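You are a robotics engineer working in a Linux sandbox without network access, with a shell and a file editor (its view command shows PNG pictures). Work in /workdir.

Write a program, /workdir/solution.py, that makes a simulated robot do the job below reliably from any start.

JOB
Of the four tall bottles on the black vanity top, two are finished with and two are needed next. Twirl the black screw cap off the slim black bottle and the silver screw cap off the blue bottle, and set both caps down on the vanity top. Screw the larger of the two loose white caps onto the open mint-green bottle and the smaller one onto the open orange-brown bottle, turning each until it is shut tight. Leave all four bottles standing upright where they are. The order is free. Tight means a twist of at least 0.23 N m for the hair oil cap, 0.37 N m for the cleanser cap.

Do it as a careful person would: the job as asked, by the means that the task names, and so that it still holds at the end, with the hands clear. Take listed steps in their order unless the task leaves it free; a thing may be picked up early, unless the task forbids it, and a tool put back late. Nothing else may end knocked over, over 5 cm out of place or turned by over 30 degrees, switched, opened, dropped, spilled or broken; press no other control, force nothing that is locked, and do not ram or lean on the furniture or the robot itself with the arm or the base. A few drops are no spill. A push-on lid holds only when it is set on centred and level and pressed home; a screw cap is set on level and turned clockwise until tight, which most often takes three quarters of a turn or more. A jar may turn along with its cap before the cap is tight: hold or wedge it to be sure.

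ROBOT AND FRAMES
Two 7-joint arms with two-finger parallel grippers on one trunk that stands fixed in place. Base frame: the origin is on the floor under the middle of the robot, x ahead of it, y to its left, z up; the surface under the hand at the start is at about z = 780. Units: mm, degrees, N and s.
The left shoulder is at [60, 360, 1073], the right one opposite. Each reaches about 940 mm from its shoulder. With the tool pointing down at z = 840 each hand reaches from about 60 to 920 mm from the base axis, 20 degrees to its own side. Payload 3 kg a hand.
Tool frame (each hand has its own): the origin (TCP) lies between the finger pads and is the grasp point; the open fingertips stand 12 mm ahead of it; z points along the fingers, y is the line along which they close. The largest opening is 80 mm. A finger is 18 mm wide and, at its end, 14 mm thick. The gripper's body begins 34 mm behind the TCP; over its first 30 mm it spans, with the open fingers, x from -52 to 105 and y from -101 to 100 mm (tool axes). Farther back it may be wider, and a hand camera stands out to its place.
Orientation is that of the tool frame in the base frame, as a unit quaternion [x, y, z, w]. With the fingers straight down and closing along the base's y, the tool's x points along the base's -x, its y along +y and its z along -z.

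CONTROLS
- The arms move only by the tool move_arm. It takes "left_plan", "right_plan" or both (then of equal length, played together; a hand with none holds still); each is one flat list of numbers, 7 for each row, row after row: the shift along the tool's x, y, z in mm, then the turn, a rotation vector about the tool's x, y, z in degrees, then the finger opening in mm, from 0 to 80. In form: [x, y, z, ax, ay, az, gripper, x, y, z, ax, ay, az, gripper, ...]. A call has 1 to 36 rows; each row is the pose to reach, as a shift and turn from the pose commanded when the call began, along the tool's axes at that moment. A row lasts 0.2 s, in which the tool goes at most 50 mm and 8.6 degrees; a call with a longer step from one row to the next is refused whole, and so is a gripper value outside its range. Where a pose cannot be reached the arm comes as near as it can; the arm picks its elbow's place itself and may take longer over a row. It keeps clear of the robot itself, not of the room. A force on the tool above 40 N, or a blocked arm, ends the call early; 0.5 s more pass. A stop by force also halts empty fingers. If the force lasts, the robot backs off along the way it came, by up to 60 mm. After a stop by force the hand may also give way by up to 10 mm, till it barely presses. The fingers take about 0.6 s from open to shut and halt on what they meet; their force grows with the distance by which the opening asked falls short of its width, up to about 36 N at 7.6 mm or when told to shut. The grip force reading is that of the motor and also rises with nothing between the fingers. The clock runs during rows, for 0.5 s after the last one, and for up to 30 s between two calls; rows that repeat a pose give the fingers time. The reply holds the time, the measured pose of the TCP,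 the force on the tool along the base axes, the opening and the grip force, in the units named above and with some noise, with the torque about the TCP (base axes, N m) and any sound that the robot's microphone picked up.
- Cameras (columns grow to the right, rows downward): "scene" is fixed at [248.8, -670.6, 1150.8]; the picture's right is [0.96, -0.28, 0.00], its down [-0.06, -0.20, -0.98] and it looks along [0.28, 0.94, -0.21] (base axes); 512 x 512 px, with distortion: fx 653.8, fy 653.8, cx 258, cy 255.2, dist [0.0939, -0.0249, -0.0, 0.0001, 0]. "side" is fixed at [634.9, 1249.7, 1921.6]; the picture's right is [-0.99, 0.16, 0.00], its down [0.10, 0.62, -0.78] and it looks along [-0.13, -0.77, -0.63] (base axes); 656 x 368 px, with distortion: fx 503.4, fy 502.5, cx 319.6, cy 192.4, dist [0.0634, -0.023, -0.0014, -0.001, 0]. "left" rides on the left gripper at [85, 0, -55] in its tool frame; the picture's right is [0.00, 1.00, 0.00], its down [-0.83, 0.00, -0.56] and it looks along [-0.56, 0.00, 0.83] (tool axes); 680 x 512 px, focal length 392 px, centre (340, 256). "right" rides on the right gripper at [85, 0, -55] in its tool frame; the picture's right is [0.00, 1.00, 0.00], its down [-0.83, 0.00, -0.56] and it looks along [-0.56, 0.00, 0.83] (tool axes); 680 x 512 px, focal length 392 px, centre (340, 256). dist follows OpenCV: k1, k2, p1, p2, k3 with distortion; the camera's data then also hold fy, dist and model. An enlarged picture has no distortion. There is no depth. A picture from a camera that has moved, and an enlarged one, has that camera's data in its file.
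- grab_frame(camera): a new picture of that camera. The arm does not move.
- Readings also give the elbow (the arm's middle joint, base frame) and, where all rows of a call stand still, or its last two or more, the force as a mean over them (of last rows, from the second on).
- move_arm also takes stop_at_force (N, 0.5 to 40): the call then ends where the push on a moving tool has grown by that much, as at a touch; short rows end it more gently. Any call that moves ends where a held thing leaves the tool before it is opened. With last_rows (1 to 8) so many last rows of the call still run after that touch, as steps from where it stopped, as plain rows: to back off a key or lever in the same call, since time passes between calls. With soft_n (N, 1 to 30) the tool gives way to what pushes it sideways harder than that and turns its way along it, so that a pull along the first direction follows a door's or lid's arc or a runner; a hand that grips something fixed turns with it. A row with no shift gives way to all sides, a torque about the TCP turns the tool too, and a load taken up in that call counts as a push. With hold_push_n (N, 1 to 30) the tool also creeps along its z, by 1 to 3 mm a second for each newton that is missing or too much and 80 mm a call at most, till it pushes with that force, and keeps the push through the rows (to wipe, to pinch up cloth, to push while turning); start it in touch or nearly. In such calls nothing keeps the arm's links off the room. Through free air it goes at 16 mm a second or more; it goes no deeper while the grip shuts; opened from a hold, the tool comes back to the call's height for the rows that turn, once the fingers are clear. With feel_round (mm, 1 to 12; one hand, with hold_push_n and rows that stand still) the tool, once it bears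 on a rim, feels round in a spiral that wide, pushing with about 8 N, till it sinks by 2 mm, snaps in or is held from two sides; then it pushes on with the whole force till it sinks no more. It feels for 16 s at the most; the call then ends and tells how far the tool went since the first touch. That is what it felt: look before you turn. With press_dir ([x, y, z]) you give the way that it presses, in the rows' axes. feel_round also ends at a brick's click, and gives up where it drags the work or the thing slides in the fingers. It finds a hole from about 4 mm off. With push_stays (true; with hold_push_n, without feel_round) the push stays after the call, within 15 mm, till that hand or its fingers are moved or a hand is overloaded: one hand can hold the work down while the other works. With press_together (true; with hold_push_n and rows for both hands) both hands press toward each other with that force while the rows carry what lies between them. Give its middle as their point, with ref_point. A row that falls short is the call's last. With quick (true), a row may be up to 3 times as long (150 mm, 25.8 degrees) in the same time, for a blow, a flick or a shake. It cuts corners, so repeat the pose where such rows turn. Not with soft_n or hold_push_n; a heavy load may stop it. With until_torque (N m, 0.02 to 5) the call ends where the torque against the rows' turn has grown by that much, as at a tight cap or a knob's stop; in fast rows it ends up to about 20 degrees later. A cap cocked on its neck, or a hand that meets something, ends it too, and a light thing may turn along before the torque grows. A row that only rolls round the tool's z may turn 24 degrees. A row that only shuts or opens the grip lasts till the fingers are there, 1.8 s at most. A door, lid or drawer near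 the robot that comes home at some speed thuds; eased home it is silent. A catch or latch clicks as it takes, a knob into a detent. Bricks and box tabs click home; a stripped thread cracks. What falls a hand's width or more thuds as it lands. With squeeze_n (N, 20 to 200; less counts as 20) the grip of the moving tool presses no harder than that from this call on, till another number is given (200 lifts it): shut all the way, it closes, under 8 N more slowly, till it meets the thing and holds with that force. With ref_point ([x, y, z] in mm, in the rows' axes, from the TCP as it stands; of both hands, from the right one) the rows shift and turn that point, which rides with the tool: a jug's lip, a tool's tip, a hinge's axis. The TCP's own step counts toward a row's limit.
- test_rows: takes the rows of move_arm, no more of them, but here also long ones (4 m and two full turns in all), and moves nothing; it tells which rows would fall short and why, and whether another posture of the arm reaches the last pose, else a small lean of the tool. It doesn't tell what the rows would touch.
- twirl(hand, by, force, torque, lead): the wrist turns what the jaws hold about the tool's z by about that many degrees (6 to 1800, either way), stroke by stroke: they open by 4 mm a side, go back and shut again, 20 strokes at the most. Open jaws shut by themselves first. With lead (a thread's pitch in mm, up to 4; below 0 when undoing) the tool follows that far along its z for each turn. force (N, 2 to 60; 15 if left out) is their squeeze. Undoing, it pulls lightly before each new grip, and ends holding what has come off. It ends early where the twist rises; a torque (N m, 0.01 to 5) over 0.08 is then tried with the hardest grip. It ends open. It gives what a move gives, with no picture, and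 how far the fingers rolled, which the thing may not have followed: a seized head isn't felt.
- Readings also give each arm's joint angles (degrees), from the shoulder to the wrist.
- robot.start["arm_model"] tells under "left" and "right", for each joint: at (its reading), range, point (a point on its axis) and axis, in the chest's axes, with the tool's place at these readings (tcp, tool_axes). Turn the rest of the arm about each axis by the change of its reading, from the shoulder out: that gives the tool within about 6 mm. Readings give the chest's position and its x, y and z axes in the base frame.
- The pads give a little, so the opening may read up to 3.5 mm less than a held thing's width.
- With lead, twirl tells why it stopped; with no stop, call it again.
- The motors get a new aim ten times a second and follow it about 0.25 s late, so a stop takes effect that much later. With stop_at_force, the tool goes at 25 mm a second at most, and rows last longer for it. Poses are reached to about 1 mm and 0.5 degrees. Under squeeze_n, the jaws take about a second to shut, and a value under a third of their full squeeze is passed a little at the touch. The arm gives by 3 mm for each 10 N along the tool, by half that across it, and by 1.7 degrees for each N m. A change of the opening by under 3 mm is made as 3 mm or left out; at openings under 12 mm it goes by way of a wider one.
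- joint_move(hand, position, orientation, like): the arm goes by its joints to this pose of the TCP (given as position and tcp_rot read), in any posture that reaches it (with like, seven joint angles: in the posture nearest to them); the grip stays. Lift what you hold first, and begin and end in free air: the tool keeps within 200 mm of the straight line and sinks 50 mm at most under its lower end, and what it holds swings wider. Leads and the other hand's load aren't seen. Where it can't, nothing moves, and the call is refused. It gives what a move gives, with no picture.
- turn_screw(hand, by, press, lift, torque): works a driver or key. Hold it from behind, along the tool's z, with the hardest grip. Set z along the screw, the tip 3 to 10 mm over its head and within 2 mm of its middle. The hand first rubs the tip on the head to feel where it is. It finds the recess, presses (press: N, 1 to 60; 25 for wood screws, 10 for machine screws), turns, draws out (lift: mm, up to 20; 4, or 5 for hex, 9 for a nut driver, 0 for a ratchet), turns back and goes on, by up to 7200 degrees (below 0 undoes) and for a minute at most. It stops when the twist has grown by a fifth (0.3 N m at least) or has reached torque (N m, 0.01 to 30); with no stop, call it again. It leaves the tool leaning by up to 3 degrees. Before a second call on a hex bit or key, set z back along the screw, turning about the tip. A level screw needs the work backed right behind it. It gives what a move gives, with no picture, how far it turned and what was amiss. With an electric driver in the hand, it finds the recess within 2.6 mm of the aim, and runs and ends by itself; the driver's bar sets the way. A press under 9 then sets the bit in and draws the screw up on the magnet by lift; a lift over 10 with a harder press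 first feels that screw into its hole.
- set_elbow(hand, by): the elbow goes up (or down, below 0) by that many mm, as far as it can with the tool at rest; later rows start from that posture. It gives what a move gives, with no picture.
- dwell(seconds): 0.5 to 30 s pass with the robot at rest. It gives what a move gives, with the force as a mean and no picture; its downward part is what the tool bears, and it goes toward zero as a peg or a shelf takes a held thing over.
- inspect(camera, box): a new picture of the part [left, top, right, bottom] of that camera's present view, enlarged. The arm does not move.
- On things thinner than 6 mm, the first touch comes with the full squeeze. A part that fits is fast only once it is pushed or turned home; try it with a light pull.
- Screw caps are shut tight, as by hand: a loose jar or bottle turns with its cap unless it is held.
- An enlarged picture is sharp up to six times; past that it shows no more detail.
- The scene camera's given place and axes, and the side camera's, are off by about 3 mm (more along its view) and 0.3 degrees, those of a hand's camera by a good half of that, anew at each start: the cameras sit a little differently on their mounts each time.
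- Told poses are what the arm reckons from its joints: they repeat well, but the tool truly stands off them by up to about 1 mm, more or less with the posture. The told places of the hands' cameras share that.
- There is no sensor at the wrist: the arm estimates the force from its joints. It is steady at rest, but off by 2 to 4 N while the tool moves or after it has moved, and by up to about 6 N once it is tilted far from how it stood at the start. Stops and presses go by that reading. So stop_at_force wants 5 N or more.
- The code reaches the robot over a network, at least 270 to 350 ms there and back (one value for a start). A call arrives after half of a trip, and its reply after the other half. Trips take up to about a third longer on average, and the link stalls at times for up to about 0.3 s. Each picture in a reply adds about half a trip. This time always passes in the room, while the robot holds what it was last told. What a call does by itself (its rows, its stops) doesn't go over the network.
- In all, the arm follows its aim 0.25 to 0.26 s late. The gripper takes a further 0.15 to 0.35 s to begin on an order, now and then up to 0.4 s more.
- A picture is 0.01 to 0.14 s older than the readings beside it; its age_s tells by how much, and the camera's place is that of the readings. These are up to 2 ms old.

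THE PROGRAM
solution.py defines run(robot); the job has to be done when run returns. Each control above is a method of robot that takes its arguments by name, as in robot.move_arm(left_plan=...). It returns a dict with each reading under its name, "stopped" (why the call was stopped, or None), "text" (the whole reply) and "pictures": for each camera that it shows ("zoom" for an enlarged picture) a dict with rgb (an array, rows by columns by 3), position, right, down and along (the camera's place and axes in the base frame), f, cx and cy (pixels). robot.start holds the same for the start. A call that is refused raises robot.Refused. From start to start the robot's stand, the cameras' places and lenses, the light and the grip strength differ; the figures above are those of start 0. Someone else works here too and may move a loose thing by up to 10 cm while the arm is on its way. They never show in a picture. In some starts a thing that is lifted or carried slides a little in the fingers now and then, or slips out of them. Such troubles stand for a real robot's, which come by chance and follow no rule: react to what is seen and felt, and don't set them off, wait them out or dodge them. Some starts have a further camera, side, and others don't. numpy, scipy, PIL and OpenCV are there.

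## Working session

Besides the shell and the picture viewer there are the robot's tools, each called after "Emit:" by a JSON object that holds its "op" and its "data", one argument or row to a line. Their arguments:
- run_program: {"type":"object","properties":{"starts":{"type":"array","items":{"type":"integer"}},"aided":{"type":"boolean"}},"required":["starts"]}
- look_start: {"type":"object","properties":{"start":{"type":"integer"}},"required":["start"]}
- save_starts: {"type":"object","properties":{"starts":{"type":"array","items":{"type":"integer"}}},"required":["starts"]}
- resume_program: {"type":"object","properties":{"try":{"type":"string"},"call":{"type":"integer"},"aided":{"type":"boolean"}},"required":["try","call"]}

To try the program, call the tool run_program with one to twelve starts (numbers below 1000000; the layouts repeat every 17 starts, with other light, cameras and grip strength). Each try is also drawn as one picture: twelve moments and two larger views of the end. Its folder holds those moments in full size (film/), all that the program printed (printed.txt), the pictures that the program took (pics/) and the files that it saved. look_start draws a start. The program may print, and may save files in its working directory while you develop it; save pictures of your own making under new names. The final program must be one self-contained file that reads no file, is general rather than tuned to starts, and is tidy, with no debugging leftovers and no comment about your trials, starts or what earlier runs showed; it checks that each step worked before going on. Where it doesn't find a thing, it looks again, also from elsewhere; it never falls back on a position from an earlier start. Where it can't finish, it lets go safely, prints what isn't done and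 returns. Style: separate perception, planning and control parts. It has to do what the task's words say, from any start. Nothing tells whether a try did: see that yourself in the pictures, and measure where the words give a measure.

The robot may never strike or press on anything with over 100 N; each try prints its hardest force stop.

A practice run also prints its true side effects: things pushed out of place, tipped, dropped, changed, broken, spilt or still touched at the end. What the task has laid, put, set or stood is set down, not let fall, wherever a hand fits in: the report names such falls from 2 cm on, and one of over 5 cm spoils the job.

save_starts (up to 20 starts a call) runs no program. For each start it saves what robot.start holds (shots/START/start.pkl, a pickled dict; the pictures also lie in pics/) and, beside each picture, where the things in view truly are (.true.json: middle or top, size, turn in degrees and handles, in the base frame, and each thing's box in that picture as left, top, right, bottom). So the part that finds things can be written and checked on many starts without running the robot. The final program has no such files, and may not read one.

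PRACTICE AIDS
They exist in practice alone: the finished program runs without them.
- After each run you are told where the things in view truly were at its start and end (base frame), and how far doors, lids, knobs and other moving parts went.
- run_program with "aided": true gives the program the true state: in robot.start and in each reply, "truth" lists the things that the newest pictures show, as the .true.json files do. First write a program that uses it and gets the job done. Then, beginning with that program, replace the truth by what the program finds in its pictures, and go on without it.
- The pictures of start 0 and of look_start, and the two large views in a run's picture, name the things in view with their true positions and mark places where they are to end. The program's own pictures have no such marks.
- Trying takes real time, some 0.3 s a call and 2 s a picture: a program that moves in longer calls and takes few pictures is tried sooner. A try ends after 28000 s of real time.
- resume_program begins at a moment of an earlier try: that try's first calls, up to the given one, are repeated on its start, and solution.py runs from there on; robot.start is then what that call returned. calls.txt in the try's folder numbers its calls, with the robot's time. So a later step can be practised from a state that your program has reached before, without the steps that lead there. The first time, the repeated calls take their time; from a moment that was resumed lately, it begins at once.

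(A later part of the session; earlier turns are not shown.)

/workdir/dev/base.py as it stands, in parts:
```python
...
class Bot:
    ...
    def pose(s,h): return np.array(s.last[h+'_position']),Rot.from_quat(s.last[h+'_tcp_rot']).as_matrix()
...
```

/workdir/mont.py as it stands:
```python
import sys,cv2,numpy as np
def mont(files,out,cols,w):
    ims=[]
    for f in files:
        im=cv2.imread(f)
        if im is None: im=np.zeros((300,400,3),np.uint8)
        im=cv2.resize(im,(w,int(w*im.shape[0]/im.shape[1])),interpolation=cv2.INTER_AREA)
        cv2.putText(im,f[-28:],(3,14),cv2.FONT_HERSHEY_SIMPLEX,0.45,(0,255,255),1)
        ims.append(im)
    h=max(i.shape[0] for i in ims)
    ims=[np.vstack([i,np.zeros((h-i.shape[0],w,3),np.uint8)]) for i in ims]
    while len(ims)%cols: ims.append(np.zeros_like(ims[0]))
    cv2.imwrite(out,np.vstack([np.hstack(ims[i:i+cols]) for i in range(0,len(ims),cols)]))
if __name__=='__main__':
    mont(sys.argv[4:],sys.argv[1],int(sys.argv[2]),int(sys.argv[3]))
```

Emit:
{"op": "run_program", "data": {
  "starts": [0],
  "aided": true
}}

```text
start 0: the program ran to its end; ended at 129 s after 65 calls; force stops 0; side effects: none; picture: runs/004_start0/film.png
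truly, at the start (base frame, mm): styling gel bottle middle [556.0, 278.0, 861.0], turned -85.0 degrees; toner bottle middle [569.0, 148.0, 851.0], turned -85.0 degrees; cleanser bottle middle [581.0, 19.0, 863.0], turned -85.0 degrees; hair oil bottle middle [594.0, -111.0, 856.0], turned -85.0 degrees; styling gel cap middle [556.0, 278.0, 932.0], turned -85.0 degrees; toner cap middle [569.0, 148.0, 914.0], turned -85.0 degrees; hair oil cap middle [504.0, -120.0, 793.0], turned -85.0 degrees; cleanser cap middle [492.0, 9.0, 799.0], turned -85.0 degrees; potted succulent middle [805.0, -276.0, 880.0], turned -85.0 degrees; glass plate middle [612.0, 82.0, 782.0], turned -83.0 degrees; cherry lip oil cap middle [834.0, -129.0, 848.0], turned -85.0 degrees; coral lip oil cap middle [849.0, -110.0, 861.0], turned -85.0 degrees; lemon lip oil cap middle [839.0, -169.0, 847.0], turned -85.0 degrees; buffing brush middle [754.0, 501.0, 1224.0], turned -85.0 degrees; powder brush middle [782.0, 472.0, 1232.0], turned -84.0 degrees; cherry lip oil bottle middle [834.0, -129.0, 825.0], turned -85.0 degrees
truly, at the end (base frame, mm): styling gel bottle middle [556.0, 278.0, 861.0], turned -85.0 degrees; toner bottle middle [569.0, 148.0, 851.0], turned -85.0 degrees; cleanser bottle middle [581.0, 19.0, 863.0], turned -85.0 degrees; hair oil bottle middle [594.0, -111.0, 856.0], turned -85.0 degrees; hair oil cap middle [594.0, -111.0, 924.0], turned 29.0 degrees; cleanser cap middle [512.0, -21.0, 799.0], turned -110.0 degrees; end vanity drawer middle [574.0, -138.0, 682.0], slid to 0.0 (shut 0.0, open 281.0); toner cap middle [569.0, 148.0, 914.0], turned -85.0 degrees; glass plate middle [612.0, 82.0, 782.0], turned -83.0 degrees; cherry lip oil cap middle [834.0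, -129.0, 848.0], turned -85.0 degrees; potted succulent middle [805.0, -276.0, 880.0], turned -85.0 degrees; dahlia hair clip middle [462.0, -423.0, 796.0], turned -128.0 degrees; coral lip oil cap middle [849.0, -110.0, 861.0], turned -85.0 degrees; lemon lip oil cap middle [839.0, -169.0, 847.0], turned -85.0 degrees; cherry lip oil bottle middle [834.0, -129.0, 825.0], turned -85.0 degrees; coral lip oil bottle middle [849.0, -110.0, 832.0], turned -85.0 degrees
truly, parts that move: claw clip jaw turns from 0 (shut) to 38 (open) degrees: -0 at the start, -0 to -0 on the way, -0 at the end; wide vanity drawer slides from 0 (shut) to 281 (open) mm: 24 at the start, 24 to 24 on the way, 24 at the end; blush palette lid turns from 0 (shut) to 130 (open) degrees: -0 at the start, -0 to -0 on the way, -0 at the end; end vanity drawer slides from 0 (shut) to 281 (open) mm: 0 at the start, 0 to 0 on the way, 0 at the end; mirror dimmer key slides from 0 (shut) to 2 (open) mm: -0 at the start, -0 to -0 on the way, -0 at the end; mirror power key slides from 0 (shut) to 2 (open) mm: -0 at the start, -0 to -0 on the way, -0 at the end; mirror colour key slides from 0 (shut) to 2 (open) mm: -0 at the start, -0 to -0 on the way, -0 at the end
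594.0, -111.0, 856.0] yaw -85.0 tilt 0 [785.0, 927.0]
      T hair oil cap [594.0, -111.0, 927.0] yaw -72.0 tilt 0 [919.0, 935.0]
# 56 twirl {'hand': 'right', 'by': 900, 'force': 20, 'lead': 2.5, 'torque': 0.32} stopped: the twist at the wrist rose to the torque asked for pics [] t 117.1
   >> fingers rolled: 213.0 | strokes: 3 | stopped: the twist at the wrist rose to the torque asked for
   right [592.8, -110.5, 929.0] z [ 0. -0. -1.] x [-0.92  0.4  -0.  ] F [0.1, -0.5, 0.5] T [0.04, -0.2, -0.17] o 41.1 0.1 q [ 20.  17.   5. 118.  -2.  45.  50.]
   left [593.8, -111.1, 844.5] z [ 1.    0.08 -0.  ] x [0. 0. 1.] F [-0.3, -2.3, -2.6] T [0.14, -0.15, 0.27] o 39.0 36.3 q [  30.   54.   27.  103. -133.   89.  -34.]
# 57 grab_frame {'camera': 'left'} stopped: None pics ['left'] t None
# 58 grab_frame {'camera': 'right'} stopped: None pics ['right'] t None
      T hair oil bottle [594.0, -111.0, 856.0] yaw -85.0 tilt 0 [785.0, 927.0]
      T hair oil cap [594.0, -111.0, 924.0] yaw 29.0 tilt 0 [916.0, 932.0]
# 59 move_arm {} stopped: None pics [] t 119.5
   right [592.8, -110.5, 929.0] z [ 0. -0. -1.] x [-0.92  0.4  -0.  ] F [0.1, -0.4, 0.5] T [0.04, -0.21, -0.18] o 60.0 0.2 q [ 20.  17.   5. 118.  -2.  45.  50.]
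# 60 move_arm {} stopped: None pics [] t 121.1
   right [593.3, -110.7, 989.3] z [ 0.  0. -1.] x [-0.92  0.4  -0.  ] F [0.6, 0.4, 1.0] T [-0.16, -0.14, 0.1] o 60.0 0.1 q [ 20.  12.   5. 116.  -1.  52.  49.]
# 61 move_arm {} stopped: None pics [] t 122.9
   right [593.8, -110.4, 1049.6] z [-0. -0. -1.] x [-1.   -0.09  0.  ] F [3.1, -1.3, 0.3] T [0.17, 0.18, 0.0] o 60.0 0.0 q [ 18.   8.   7. 111.  -1.  61.  21.]
# 62 move_arm {} stopped: None pics [] t 124.9
   left [594.0, -111.1, 844.7] z [ 1.    0.08 -0.  ] x [0. 0. 1.] F [-0.1, -2.3, -2.5] T [0.14, -0.17, 0.27] o 79.8 0.0 q [  30.   54.   27.  103. -133.   89.  -34.]
# 63 move_arm {} stopped: None pics [] t 127.3
   left [484.6, -120.4, 845.0] z [ 1.    0.09 -0.  ] x [-0.  0.  1.] F [1.0, 0.4, -0.6] T [0.3, -0.1, 0.0] o 79.8 0.0 q [  35.   50.   32.  114. -125.  100.  -30.]
# 64 grab_frame {'camera': 'left'} stopped: None pics ['left'] t None
      T hair oil bottle [594.0, -111.0, 856.0] yaw -85.0 tilt 0 [785.0, 927.0]
      T hair oil cap [594.0, -111.0, 924.0] yaw 29.0 tilt 0 [916.0, 932.0]
# 65 move_arm {} stopped: None pics [] t 129.2
   left [414.6, -126.1, 898.7] z [1.   0.09 0.  ] x [ 0. -0.  1.] F [0.3, -0.6, -1.7] T [0.25, -0.13, 0.12] o 79.8 0.0 q [  36.   42.   39.  121. -117.  104.  -31.]
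```

```bash
cd /workdir; cut -c1-330 runs/004_start0/printed.txt | sed -n 10,135p | grep -v grab_frame; ls runs/004_start0/pics | grep png | tr '\n' ' '
```

```text
   left [382.4, 170.9, 1007.0] z [ 1.    0.09 -0.  ] x [0. 0. 1.] F [1.8, 0.5, -0.3] T [0.38, 0.02, 0.1] o 80.1 0.1 q [  22.  -25.   37.  174. -111.   65.  -18.]
# 5 move_arm {} stopped: None pics [] t 12.8
   right [493.1, 8.9, 1019.0] z [-0. -0. -1.] x [-1.   -0.09  0.  ] F [0.1, 0.0, 0.4] T [-0.03, -0.1, -0.11] o 60.0 0.0 q [ 26.   7.  14. 118.  -2.  56.  37.]
# 6 move_arm {} stopped: None pics [] t 14.4
   right [492.2, 10.0, 881.0] z [ 0.  0. -1.] x [-1.   -0.08 -0.  ] F [0.6, -1.4, 1.5] T [0.09, -0.33, 0.01] o 60.0 0.0 q [ 28.  20.  13. 123.  -7.  38.  41.]
# 8 move_arm {'stop_at_force': 10} stopped: None pics [] t 18.7
   right [492.3, 9.0, 803.9] z [ 0.  0. -1.] x [-1.   -0.09 -0.  ] F [1.3, -1.1, 0.3] T [0.15, -0.01, 0.01] o 60.0 0.1 q [ 29.  30.  10. 122. -11.  29.  43.]
# 10 move_arm {} stopped: None pics [] t 21.2
   right [492.4, 8.9, 803.8] z [ 0.  0. -1.] x [-1.   -0.09 -0.  ] F [1.3, -1.2, 0.3] T [0.16, -0.01, -0.01] o 33.0 35.9 q [ 29.  30.  10. 122. -11.  29.  43.]
# 11 move_arm {} stopped: stopped in row 5 (right hand): the held thing left the tool; the commanded pose is now the measured one pics [] t 22.9
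   right [492.0, 8.1, 943.9] z [ 0.01  0.01 -1.  ] x [-1.   -0.09 -0.01] F [0.5, -1.5, 1.0] T [0.11, -0.21, 0.06] o 0.0 28.0 q [ 27.  13.  14. 123.  -4.  44.  38.]
# 12 move_arm {} stopped: None pics [] t 24.5
   right [580.9, 19.1, 1009.8] z [ 0.   -0.01 -1.  ] x [-1.   -0.09  0.  ] F [0.4, -1.3, -0.3] T [-0.04, -0.05, -0.1] o 0.0 27.7 q [ 25.  20.  12. 101.  -5.  60.  34.]
      T cleanser bottle [581.0, 19.0, 863.0] yaw -85.0 tilt 0 [785.0, 941.0]
      T cleanser cap [493.0, -13.0, 799.0] yaw -84.0 tilt 0 [785.0, 813.0]
# 14 move_arm {} stopped: None pics [] t 27.0
   left [401.6, 3.0, 899.6] z [ 1.    0.09 -0.  ] x [0. 0. 1.] F [2.2, 0.3, 0.3] T [0.22, 0.16, 0.14] o 80.1 0.1 q [  28.   29.   40.  143. -114.  102.  -19.]
# 15 move_arm {} stopped: None pics [] t 29.1
   left [471.9, 9.9, 845.1] z [1.   0.08 0.  ] x [-0. -0.  1.] F [1.9, -3.4, -2.3] T [0.24, -0.2, 0.38] o 80.1 0.2 q [  26.   39.   31.  136. -127.  100.  -19.]
# 16 move_arm {} stopped: None pics [] t 31.5
   left [580.3, 19.0, 844.9] z [ 1.    0.09 -0.  ] x [0. 0. 1.] F [-0.7, -1.4, -0.1] T [0.11, 0.07, 0.21] o 80.1 0.1 q [  22.   42.   25.  125. -136.   90.  -23.]
# 17 move_arm {'squeeze_n': 20} stopped: None pics [] t 34.8
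   left [580.2, 18.9, 844.9] z [ 1.    0.09 -0.  ] x [0. 0. 1.] F [-0.5, -1.2, -0.2] T [0.11, 0.09, 0.2] o 33.3 16.7 q [  22.   42.   25.  125. -136.   90.  -23.]
# 18 move_arm {'squeeze_n': 200} stopped: None pics [] t 35.8
   left [580.2, 18.9, 844.9] z [ 1.    0.09 -0.  ] x [0. 0. 1.] F [-0.3, -1.3, -0.1] T [0.14, 0.07, 0.22] o 32.4 33.4 q [  22.   42.   25.  125. -136.   90.  -23.]
# 19 move_arm {} stopped: None pics [] t 37.4
   right [580.6, 19.0, 964.0] z [ 0.  0. -1.] x [-1.   -0.09 -0.  ] F [-0.3, 0.7, 1.3] T [-0.06, -0.12, 0.18] o 0.0 27.8 q [ 25.  23.  12. 104.  -6.  53.  35.]
      T cleanser bottle [581.0, 19.0, 863.0] yaw -85.0 tilt 0 [785.0, 941.0]
      T cleanser cap [511.0, -21.0, 799.0] yaw -110.0 tilt 0 [785.0, 813.0]
# 22 move_arm {'stop_at_force': 6} stopped: stopped in row 9 (right hand): the force on the tool changed by as much as was asked; the commanded pose now lies on the row's line, as far along as the tool got pics [] t 41.1
   right [580.9, 19.6, 952.7] z [-0.    0.01 -1.  ] x [-1.   -0.08  0.  ] F [0.2, 1.1, 0.3] T [-0.12, -0.1, 0.18] o 0.0 27.3 q [ 25.  24.  12. 104.  -6.  52.  35.]
   >> right joints allow a turn about the tool's z of: [90.0, -270.0] | stopped in row 9 (right hand): the force on the tool changed by as much as was asked; the commanded pose now lies on the row's line, as far along as the tool got
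      T cleanser bottle [581.0, 19.0, 863.0] yaw -85.0 tilt 0 [785.0, 941.0]
      T cleanser cap [511.0, -21.0, 799.0] yaw -110.0 tilt 0 [785.0, 813.0]
# 25 twirl {'hand': 'right', 'by': 900, 'force': 20, 'lead': 2.5, 'torque': 0.5} stopped: the jaws are shut, and hold nothing pics [] t 44.3
   >> fingers rolled: 0.0 | strokes: 0 | stopped: the jaws are shut, and hold nothing
   right [580.9, 19.6, 952.8] z [-0.    0.01 -1.  ] x [-1.   -0.08  0.  ] F [-0.2, 1.3, 0.3] T [-0.14, -0.1, 0.19] o 0.0 27.6 q [ 25.  24.  12. 104.  -6.  52.  35.]
   left [580.2, 19.1, 844.5] z [ 1.    0.08 -0.  ] x [0. 0. 1.] F [0.1, -1.3, -0.7] T [0.14, -0.01, 0.24] o 32.4 33.7 q [  22.   42.   25.  125. -137.   90.  -23.]
      T cleanser bottle [581.0, 19.0, 863.0] yaw -85.0 tilt 0 [785.0, 941.0]
      T cleanser cap [511.0, -21.0, 799.0] yaw -110.0 tilt 0 [785.0, 813.0]
# 28 move_arm {} stopped: None pics [] t 46.9
   right [580.9, 19.7, 952.8] z [-0.    0.01 -1.  ] x [-1.   -0.08  0.  ] F [0.0, 1.3, 0.1] T [-0.13, -0.1, 0.19] o 59.7 0.0 q [ 25.  24.  12. 104.  -6.  52.  35.]
# 29 move_arm {} stopped: None pics [] t 48.5
   right [581.1, 19.5, 1012.1] z [-0.    0.01 -1.  ] x [-1.   -0.08  0.  ] F [1.0, -0.6, 0.0] T [0.06, -0.03, -0.06] o 59.7 0.1 q [ 25.  20.  13. 101.  -5.  60.  34.]
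# 30 move_arm {} stopped: None pics [] t 49.8
   right [581.1, 18.6, 1050.4] z [-0. -0. -1.] x [-1.   -0.08  0.  ] F [0.5, -1.6, -0.8] T [0.2, -0.12, -0.02] o 59.7 0.0 q [25. 18. 13. 98. -4. 65. 34.]
# 31 move_arm {} stopped: None pics [] t 51.6
   left [580.2, 19.0, 844.5] z [ 1.    0.09 -0.  ] x [0. 0. 1.] F [0.2, -1.0, -0.6] T [0.13, -0.03, 0.22] o 80.1 0.1 q [  22.   42.   25.  125. -137.   90.  -22.]
# 32 move_arm {} stopped: None pics [] t 54.0
   left [472.3, 10.1, 845.8] z [ 1.    0.09 -0.  ] x [0. 0. 1.] F [-0.1, -0.9, -1.0] T [0.27, -0.13, 0.21] o 80.1 0.0 q [  26.   39.   31.  136. -126.  100.  -19.]
      T cleanser bottle [581.0, 19.0, 863.0] yaw -85.0 tilt 0 [785.0, 941.0]
      T cleanser cap [511.0, -21.0, 799.0] yaw -110.0 tilt 0 [785.0, 813.0]
# 34 move_arm {} stopped: None pics [] t 55.9
   left [401.4, 2.7, 899.7] z [ 1.    0.08 -0.  ] x [0. 0. 1.] F [1.8, -1.8, -3.1] T [0.23, -0.22, 0.23] o 80.1 0.0 q [  28.   28.   40.  144. -115.  101.  -19.]
# 35 move_arm {} stopped: None pics [] t 58.1
   left [381.5, 175.3, 987.9] z [ 1.    0.09 -0.  ] x [-0.  0.  1.] F [-0.7, -2.0, 0.6] T [0.19, 0.11, 0.21] o 80.1 0.0 q [  19.  -20.   40.  174. -112.   69.  -14.]
# 36 move_arm {} stopped: None pics [] t 60.0
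   right [504.5, -120.1, 1019.0] z [ 0.    0.01 -1.  ] x [-1.   -0.09 -0.  ] F [1.2, 1.3, 1.0] T [-0.14, -0.1, -0.1] o 59.7 0.0 q [ 18.  -4.  10. 131.   1.  52.  22.]
# 37 move_arm {} stopped: None pics [] t 61.6
   right [503.9, -121.1, 880.2] z [ 0. -0. -1.] x [-1.   -0.09 -0.  ] F [1.4, -0.6, 0.6] T [0.03, 0.05, -0.05] o 59.7 0.0 q [ 19.  11.   9. 137.  -4.  32.  26.]
# 39 move_arm {'stop_at_force': 10} stopped: None pics [] t 66.1
   right [503.9, -119.9, 799.0] z [-0.01 -0.   -1.  ] x [-1.   -0.09  0.01] F [-0.9, 0.1, 3.2] T [-0.01, -0.21, 0.0] o 59.7 0.1 q [ 20.  23.   7. 135.  -7.  22.  29.]
# 41 move_arm {} stopped: None pics [] t 68.5
   right [503.9, -120.0, 799.2] z [-0.01 -0.   -1.  ] x [-1.   -0.09  0.01] F [-0.8, 0.0, 3.0] T [-0.01, -0.21, 0.0] o 26.1 36.3 q [ 20.  23.   7. 135.  -7.  22.  29.]
# 42 move_arm {} stopped: None pics [] t 70.7
   right [503.3, -119.9, 1010.4] z [-0. -0. -1.] x [-1.   -0.09  0.  ] F [0.3, -1.3, -1.5] T [-0.06, -0.18, 0.03] o 26.1 35.9 q [ 18.  -3.  10. 132.   1.  52.  23.]
# 43 move_arm {} stopped: None pics [] t 72.1
   right [594.3, -110.9, 1010.0] z [ 0. -0. -1.] x [-1.   -0.09 -0.  ] F [-3.5, -0.5, -0.2] T [0.02, -0.52, -0.04] o 26.1 36.2 q [ 16.  11.   9. 114.  -2.  55.  22.]
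      T hair oil bottle [594.0, -111.0, 856.0] yaw -85.0 tilt 0 [785.0, 927.0]
      T hair oil cap [594.0, -111.0, 1004.0] yaw -70.0 tilt 0 [995.0, 1012.0]
# 45 move_arm {} stopped: None pics [] t 75.5
   left [415.4, -126.6, 898.7] z [1.   0.09 0.  ] x [0. 0. 1.] F [1.9, -2.3, -1.8] T [0.24, -0.09, 0.35] o 80.1 0.1 q [  36.   43.   39.  121. -117.  104.  -31.]
# 46 move_arm {} stopped: None pics [] t 77.3
   left [484.6, -120.7, 845.9] z [1.   0.09 0.  ] x [0. 0. 1.] F [-0.1, -3.4, -1.5] T [0.13, 0.02, 0.41] o 80.1 0.1 q [  34.   50.   33.  113. -126.  100.  -30.]
# 47 move_arm {} stopped: None pics [] t 79.8
   left [593.6, -111.2, 844.6] z [1.   0.08 0.  ] x [0. 0. 1.] F [1.1, -1.0, -1.6] T [0.18, -0.21, 0.11] o 80.1 0.1 q [  30.   54.   27.  103. -133.   89.  -34.]
# 48 move_arm {'squeeze_n': 20} stopped: None pics [] t 82.8
   left [593.9, -111.1, 844.7] z [ 1.    0.08 -0.  ] x [0. 0. 1.] F [0.7, -0.6, -1.9] T [0.16, -0.24, 0.09] o 39.0 17.2 q [  30.   54.   27.  103. -133.   89.  -34.]
# 49 move_arm {'squeeze_n': 200} stopped: None pics [] t 84.4
   left [593.9, -111.1, 844.7] z [ 1.    0.08 -0.  ] x [0. 0. 1.] F [0.7, -0.6, -1.9] T [0.16, -0.23, 0.12] o 39.0 35.8 q [  30.   54.   27.  103. -133.   89.  -34.]
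# 50 move_arm {} stopped: None pics [] t 86.2
   right [594.5, -111.1, 944.6] z [ 0.  0. -1.] x [-1.   -0.09 -0.  ] F [0.8, 0.7, 1.4] T [-0.15, -0.03, 0.02] o 26.1 36.1 q [ 17.  16.   9. 118.  -3.  47.  22.]
      T hair oil bottle [594.0, -111.0, 856.0] yaw -85.0 tilt 0 [785.0, 927.0]
      T hair oil cap [595.0, -111.0, 939.0] yaw -70.0 tilt 0 [931.0, 947.0]
# 53 move_arm {'stop_at_force': 6} stopped: stopped in row 10 (right hand): the force on the tool changed by as much as was asked; the commanded pose now lies on the row's line, as far along as the tool got pics [] t 89.8
   right [594.5, -111.0, 931.9] z [ 0.  0. -1.] x [-1.   -0.09 -0.  ] F [0.5, -0.3, 2.7] T [-0.07, -0.3, -0.05] o 25.8 36.1 q [ 17.  17.   8. 118.  -3.  45.  22.]
   >> right joints allow a turn about the tool's z of: [100.0, -260.0] | stopped in row 10 (right hand): the force on the tool changed by as much as was asked; the commanded pose now lies on the row's line, as far along as the tool got
      T hair oil bottle [594.0, -111.0, 856.0] yaw -85.0 tilt 0 [785.0, 927.0]
      T hair oil cap [594.0, -111.0, 927.0] yaw -72.0 tilt 0 [919.0, 935.0]
# 56 twirl {'hand': 'right', 'by': 900, 'force': 20, 'lead': 2.5, 'torque': 0.32} stopped: the twist at the wrist rose to the torque asked for pics [] t 117.1
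   >> fingers rolled: 213.0 | strokes: 3 | stopped: the twist at the wrist rose to the torque asked for
   right [592.8, -110.5, 929.0] z [ 0. -0. -1.] x [-0.92  0.4  -0.  ] F [0.1, -0.5, 0.5] T [0.04, -0.2, -0.17] o 41.1 0.1 q [ 20.  17.   5. 118.  -2.  45.  50.]
   left [593.8, -111.1, 844.5] z [ 1.    0.08 -0.  ] x [0. 0. 1.] F [-0.3, -2.3, -2.6] T [0.14, -0.15, 0.27] o 39.0 36.3 q [  30.   54.   27.  103. -133.   89.  -34.]
      T hair oil bottle [594.0, -111.0, 856.0] yaw -85.0 tilt 0 [785.0, 927.0]
      T hair oil cap [594.0, -111.0, 924.0] yaw 29.0 tilt 0 [916.0, 932.0]
# 59 move_arm {} stopped: None pics [] t 119.5
   right [592.8, -110.5, 929.0] z [ 0. -0. -1.] x [-0.92  0.4  -0.  ] F [0.1, -0.4, 0.5] T [0.04, -0.21, -0.18] o 60.0 0.2 q [ 20.  17.   5. 118.  -2.  45.  50.]
# 60 move_arm {} stopped: None pics [] t 121.1
   right [593.3, -110.7, 989.3] z [ 0.  0. -1.] x [-0.92  0.4  -0.  ] F [0.6, 0.4, 1.0] T [-0.16, -0.14, 0.1] o 60.0 0.1 q [ 20.  12.   5. 116.  -1.  52.  49.]
# 61 move_arm {} stopped: None pics [] t 122.9
   right [593.8, -110.4, 1049.6] z [-0. -0. -1.] x [-1.   -0.09  0.  ] F [3.1, -1.3, 0.3] T [0.17, 0.18, 0.0] o 60.0 0.0 q [ 18.   8.   7. 111.  -1.  61.  21.]
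# 62 move_arm {} stopped: None pics [] t 124.9
   left [594.0, -111.1, 844.7] z [ 1.    0.08 -0.  ] x [0. 0. 1.] F [-0.1, -2.3, -2.5] T [0.14, -0.17, 0.27] o 79.8 0.0 q [  30.   54.   27.  103. -133.   89.  -34.]
# 63 move_arm {} stopped: None pics [] t 127.3
   left [484.6, -120.4, 845.0] z [ 1.    0.09 -0.  ] x [-0.  0.  1.] F [1.0, 0.4, -0.6] T [0.3, -0.1, 0.0] o 79.8 0.0 q [  35.   50.   32.  114. -125.  100.  -30.]
      T hair oil bottle [594.0, -111.0, 856.0] yaw -85.0 tilt 0 [785.0, 927.0]
000_left.png 000_right.png 000_scene.png 000_side.png 009_right.png 012_right.png 017_right.png 026_left.png 027_right.png 029_left.png 030_right.png 033_left.png 034_right.png 041_left.png 048_right.png 050_right.png 055_right.png 064_left.png 065_right.png 068_left.png 069_right.png 072_left.png 073_right.png 080_left.png 
```

```bash
cd /workdir/dev; cat > e4.py <<'E'
def run(robot):
    b=Bot(robot); b.g['left']=0
    def st(tag):
        L=b.last; x=b.pose('right')[1][:,0]
        print(tag,'yaw %.1f'%np.degrees(np.arctan2(-x[1],-x[0])),'Tz R %.2f L %.2f'%(L['right_wrist_torque'][2],L['left_wrist_torque'][2]),'F',L['right_ft_force'],'o',L['right_opening'],L['right_grasp_force'])
    def capyaw():
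        r=robot.grab_frame(camera='left')
        print('   T',[(t['name'],t['yaw'],t['centre']) for t in r['truth'] if 'hair oil' in t['name']])
    def turn(a,n=2,**k):
        r=robot.move_arm(right_plan=[0,0,0,0,0,a,0]*n,**k); b.last={**b.last,**r}; st('turn %g %s'%(a,r['stopped']))
    st('start')
    turn(0,8,squeeze_n=200)
    for i in range(6): turn(1)
    capyaw()
    for i in range(6): turn(2)
    capyaw()
    for i in range(6): turn(4)
    capyaw()
    for i in range(12): turn(-1)
    capyaw()
    for i in range(10): turn(-3)
    capyaw()
    for i in range(5): turn(-8)
    capyaw()
E
cat base.py e4.py > ../solution.py
```

```text
(no output)
```

Emit:
{"op": "resume_program", "data": {
  "try": "004_start0",
  "call": 56,
  "aided": true
}}

```text
start 0: the program ran to its end; ended at 178 s after 52 calls; force stops 0; side effects: argan oil is still touched; argan oil/cap is still touched; picture: runs/005_start0/film.png
truly, at the start (base frame, mm): styling gel bottle middle [556.0, 278.0, 861.0], turned -85.0 degrees; toner bottle middle [569.0, 148.0, 851.0], turned -85.0 degrees; cleanser bottle middle [581.0, 19.0, 863.0], turned -85.0 degrees; hair oil bottle middle [594.0, -111.0, 856.0], turned -85.0 degrees; styling gel cap middle [556.0, 278.0, 932.0], turned -85.0 degrees; toner cap middle [569.0, 148.0, 914.0], turned -85.0 degrees; hair oil cap middle [504.0, -120.0, 793.0], turned -85.0 degrees; cleanser cap middle [492.0, 9.0, 799.0], turned -85.0 degrees; potted succulent middle [805.0, -276.0, 880.0], turned -85.0 degrees; glass plate middle [612.0, 82.0, 782.0], turned -83.0 degrees; cherry lip oil cap middle [834.0, -129.0, 848.0], turned -85.0 degrees; coral lip oil cap middle [849.0, -110.0, 861.0], turned -85.0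 degrees; lemon lip oil cap middle [839.0, -169.0, 847.0], turned -85.0 degrees; buffing brush middle [754.0, 501.0, 1224.0], turned -85.0 degrees; powder brush middle [782.0, 472.0, 1232.0], turned -84.0 degrees; cherry lip oil bottle middle [834.0, -129.0, 825.0], turned -85.0 degrees
truly, at the end (base frame, mm): styling gel bottle middle [556.0, 278.0, 861.0], turned -85.0 degrees; toner bottle middle [569.0, 148.0, 851.0], turned -85.0 degrees; cleanser bottle middle [581.0, 19.0, 863.0], turned -85.0 degrees; hair oil bottle middle [594.0, -111.0, 856.0], turned -85.0 degrees; hair oil cap middle [594.0, -111.0, 925.0], turned 94.0 degrees; cleanser cap middle [511.0, -21.0, 799.0], turned -110.0 degrees; end vanity drawer middle [574.0, -138.0, 682.0], slid to 0.0 (shut 0.0, open 281.0); glass plate middle [612.0, 82.0, 782.0], turned -83.0 degrees; lemon lip oil cap middle [839.0, -169.0, 847.0], turned -85.0 degrees; lemon lip oil bottle middle [839.0, -169.0, 825.0], turned -85.0 degrees; coral lip oil bottle middle [849.0, -110.0, 832.0], turned -85.0 degrees; toner cap middle [569.0, 148.0, 914.0], turned -85.0 degrees; potted succulent middle [805.0, -276.0, 880.0], turned -85.0 degrees; wooden coaster middle [802.0, -274.0, 786.0], turned -85.0 degrees; mirror dimmer key middle [805.0, 67.0, 789.0], slid to -0.0 (shut 0.0, open 2.0); mirror power key middle [801.0, 103.0, 789.0], slid to -0.0 (shut 0.0, open 2.0)
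truly, parts that move: claw clip jaw turns from 0 (shut) to 38 (open) degrees: -0 at the start, -0 to -0 on the way, -0 at the end; wide vanity drawer slides from 0 (shut) to 281 (open) mm: 24 at the start, 24 to 24 on the way, 24 at the end; blush palette lid turns from 0 (shut) to 130 (open) degrees: -0 at the start, -0 to -0 on the way, -0 at the end; end vanity drawer slides from 0 (shut) to 281 (open) mm: 0 at the start, 0 to 0 on the way, 0 at the end; mirror dimmer key slides from 0 (shut) to 2 (open) mm: -0 at the start, -0 to -0 on the way, -0 at the end; mirror power key slides from 0 (shut) to 2 (open) mm: -0 at the start, -0 to -0 on the way, -0 at the end; mirror colour key slides from 0 (shut) to 2 (open) mm: -0 at the start, -0 to -0 on the way, -0 at the end
4 None yaw -60.5 Tz R 0.36 L -0.20 F [0.2, 3.0, -0.1] o 25.8 36.3
turn 4 None yaw -64.4 Tz R 0.40 L -0.30 F [1.2, 1.1, 0.8] o 26.1 36.2
   T [('hair oil bottle', -86.0, [594.0, -111.0, 856.0]), ('hair oil cap', 18.0, [594.0, -111.0, 924.0])]
turn -1 None yaw -63.9 Tz R 0.25 L -0.14 F [1.5, 1.2, 0.7] o 26.1 36.2
turn -1 None yaw -63.2 Tz R 0.02 L 0.07 F [1.6, 1.7, 0.5] o 26.1 35.6
turn -1 None yaw -62.5 Tz R -0.17 L 0.35 F [2.3, 3.3, -0.2] o 26.1 35.7
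turn -1 None yaw -61.8 Tz R -0.32 L 0.48 F [1.7, 2.7, -0.3] o 26.1 36.3
turn -1 None yaw -60.9 Tz R -0.32 L 0.49 F [2.2, 1.8, 0.2] o 26.1 35.9
turn -1 None yaw -59.8 Tz R -0.36 L 0.48 F [2.0, 1.1, -0.4] o 25.8 36.3
turn -1 None yaw -58.9 Tz R -0.48 L 0.56 F [2.2, 0.5, -0.2] o 25.8 36.1
turn -1 None yaw -57.8 Tz R -0.55 L 0.63 F [2.1, 0.5, -0.2] o 25.8 36.2
turn -1 None yaw -57.0 Tz R -0.54 L 0.63 F [1.7, 0.6, -0.6] o 25.8 35.3
turn -1 None yaw -56.2 Tz R -0.54 L 0.67 F [1.4, 0.4, 0.0] o 25.8 35.7
turn -1 None yaw -54.9 Tz R -0.51 L 0.66 F [1.4, -0.4, 0.3] o 25.8 36.1
turn -1 None yaw -54.1 Tz R -0.48 L 0.68 F [1.6, -0.6, 0.4] o 25.8 36.3
   T [('hair oil bottle', -84.0, [594.0, -111.0, 856.0]), ('hair oil cap', 23.0, [594.0, -111.0, 924.0])]
turn -3 None yaw -50.9 Tz R -0.44 L 0.68 F [1.6, -1.7, -0.7] o 25.8 35.8
turn -3 None yaw -48.0 Tz R -0.31 L 0.61 F [1.1, -1.0, -0.6] o 25.8 35.4
turn -3 None yaw -45.0 Tz R -0.29 L 0.57 F [2.0, -0.2, -1.3] o 25.8 35.9
turn -3 None yaw -41.7 Tz R -0.25 L 0.50 F [1.0, 0.2, -0.6] o 25.8 35.9
turn -3 None yaw -38.5 Tz R -0.14 L 0.43 F [0.6, -0.5, -0.7] o 25.8 35.6
turn -3 None yaw -35.5 Tz R -0.05 L 0.37 F [0.2, -0.7, -0.3] o 25.8 35.9
turn -3 None yaw -32.5 Tz R 0.00 L 0.29 F [-0.4, -1.3, -0.7] o 25.8 36.1
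turn -3 None yaw -29.2 Tz R 0.05 L 0.24 F [-0.3, -0.9, 0.0] o 25.8 36.2
turn -3 None yaw -26.3 Tz R 0.01 L 0.25 F [0.6, -0.2, 0.6] o 25.8 36.1
turn -3 None yaw -23.3 Tz R -0.06 L 0.22 F [0.4, -1.2, 0.0] o 25.8 36.0
   T [('hair oil bottle', -85.0, [594.0, -111.0, 856.0]), ('hair oil cap', 54.0, [594.0, -111.0, 924.0])]
turn -8 None yaw -15.3 Tz R -0.03 L 0.23 F [0.5, -0.7, -0.4] o 25.8 36.1
turn -8 None yaw -7.3 Tz R 0.05 L 0.22 F [-0.7, -0.5, -1.2] o 25.8 36.1
turn -8 None yaw 0.6 Tz R -0.02 L 0.23 F [-0.8, -1.2, -1.5] o 25.8 36.3
turn -8 None yaw 8.7 Tz R 0.09 L 0.23 F [1.0, 0.0, -0.4] o 25.8 35.6
turn -8 None yaw 16.8 Tz R 0.02 L 0.25 F [-0.8, 1.2, 1.6] o 25.8 36.5
   T [('hair oil bottle', -85.0, [594.0, -111.0, 856.0]), ('hair oil cap', 94.0, [594.0, -111.0, 925.0])]
```

```bash
cd /workdir; head -24 runs/005_start0/printed.txt | cut -c1-200;  P=runs/004_start0/pics; python3 mont.py v/a.png 4 480 $P/009_right.png $P/012_right.png $P/017_right.png $P/026_left.png $P/048_right.png $P/055_right.png $P/064_left.png $P/065_right.png $P/068_left.png $P/069_right.png $P/072_left.png $P/080_left.png
```

```text
start yaw -23.4 Tz R -0.17 L 0.27 F [0.1, -0.5, 0.5] o 41.1 0.0
turn 0 None yaw -23.4 Tz R -0.18 L 0.27 F [0.0, -0.8, 0.6] o 25.8 35.8
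turn 1 None yaw -24.0 Tz R 0.06 L 0.03 F [0.1, -0.9, 0.8] o 25.8 36.1
turn 1 None yaw -24.5 Tz R 0.20 L -0.09 F [0.1, -0.6, 0.9] o 25.8 36.2
turn 1 None yaw -25.7 Tz R 0.24 L -0.12 F [0.0, -0.6, 0.4] o 25.8 35.8
turn 1 None yaw -26.3 Tz R 0.31 L -0.15 F [0.0, -0.5, 0.4] o 25.8 35.6
turn 1 None yaw -27.4 Tz R 0.35 L -0.17 F [-0.4, -0.5, 0.2] o 25.8 36.2
turn 1 None yaw -28.4 Tz R 0.38 L -0.19 F [-0.8, -0.9, 0.1] o 25.8 36.2
   T [('hair oil bottle', -86.0, [594.0, -111.0, 856.0]), ('hair oil cap', 24.0, [594.0, -111.0, 924.0])]
turn 2 None yaw -30.3 Tz R 0.34 L -0.22 F [-1.5, -0.5, 0.4] o 25.8 35.9
turn 2 None yaw -32.6 Tz R 0.39 L -0.19 F [-0.1, -1.5, 1.3] o 25.8 35.6
turn 2 None yaw -34.6 Tz R 0.34 L -0.20 F [0.0, -0.7, 1.7] o 25.8 35.9
turn 2 None yaw -36.4 Tz R 0.44 L -0.26 F [0.6, -1.0, 0.8] o 25.8 35.6
turn 2 None yaw -38.3 Tz R 0.42 L -0.28 F [0.9, -1.2, -0.3] o 25.8 36.4
turn 2 None yaw -40.4 Tz R 0.36 L -0.18 F [0.7, -1.4, 0.0] o 26.1 35.5
   T [('hair oil bottle', -86.0, [594.0, -111.0, 856.0]), ('hair oil cap', 18.0, [594.0, -111.0, 924.0])]
turn 4 None yaw -44.7 Tz R 0.39 L -0.02 F [2.6, -0.9, -1.6] o 26.1 35.4
turn 4 None yaw -48.8 Tz R 0.38 L -0.07 F [2.3, 0.5, 0.4] o 26.1 35.8
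turn 4 None yaw -52.8 Tz R 0.22 L 0.03 F [1.6, 1.1, 2.2] o 26.1 35.7
turn 4 None yaw -56.7 Tz R 0.21 L -0.01 F [1.0, 1.5, 1.1] o 25.8 35.6
turn 4 None yaw -60.5 Tz R 0.36 L -0.20 F [0.2, 3.0, -0.1] o 25.8 36.3
turn 4 None yaw -64.4 Tz R 0.40 L -0.30 F [1.2, 1.1, 0.8] o 26.1 36.2
   T [('hair oil bottle', -86.0, [594.0, -111.0, 856.0]), ('hair oil cap', 18.0, [594.0, -111.0, 924.0])]
turn -1 None yaw -63.9 Tz R 0.25 L -0.14 F [1.5, 1.2, 0.7] o 26.1 36.2
```

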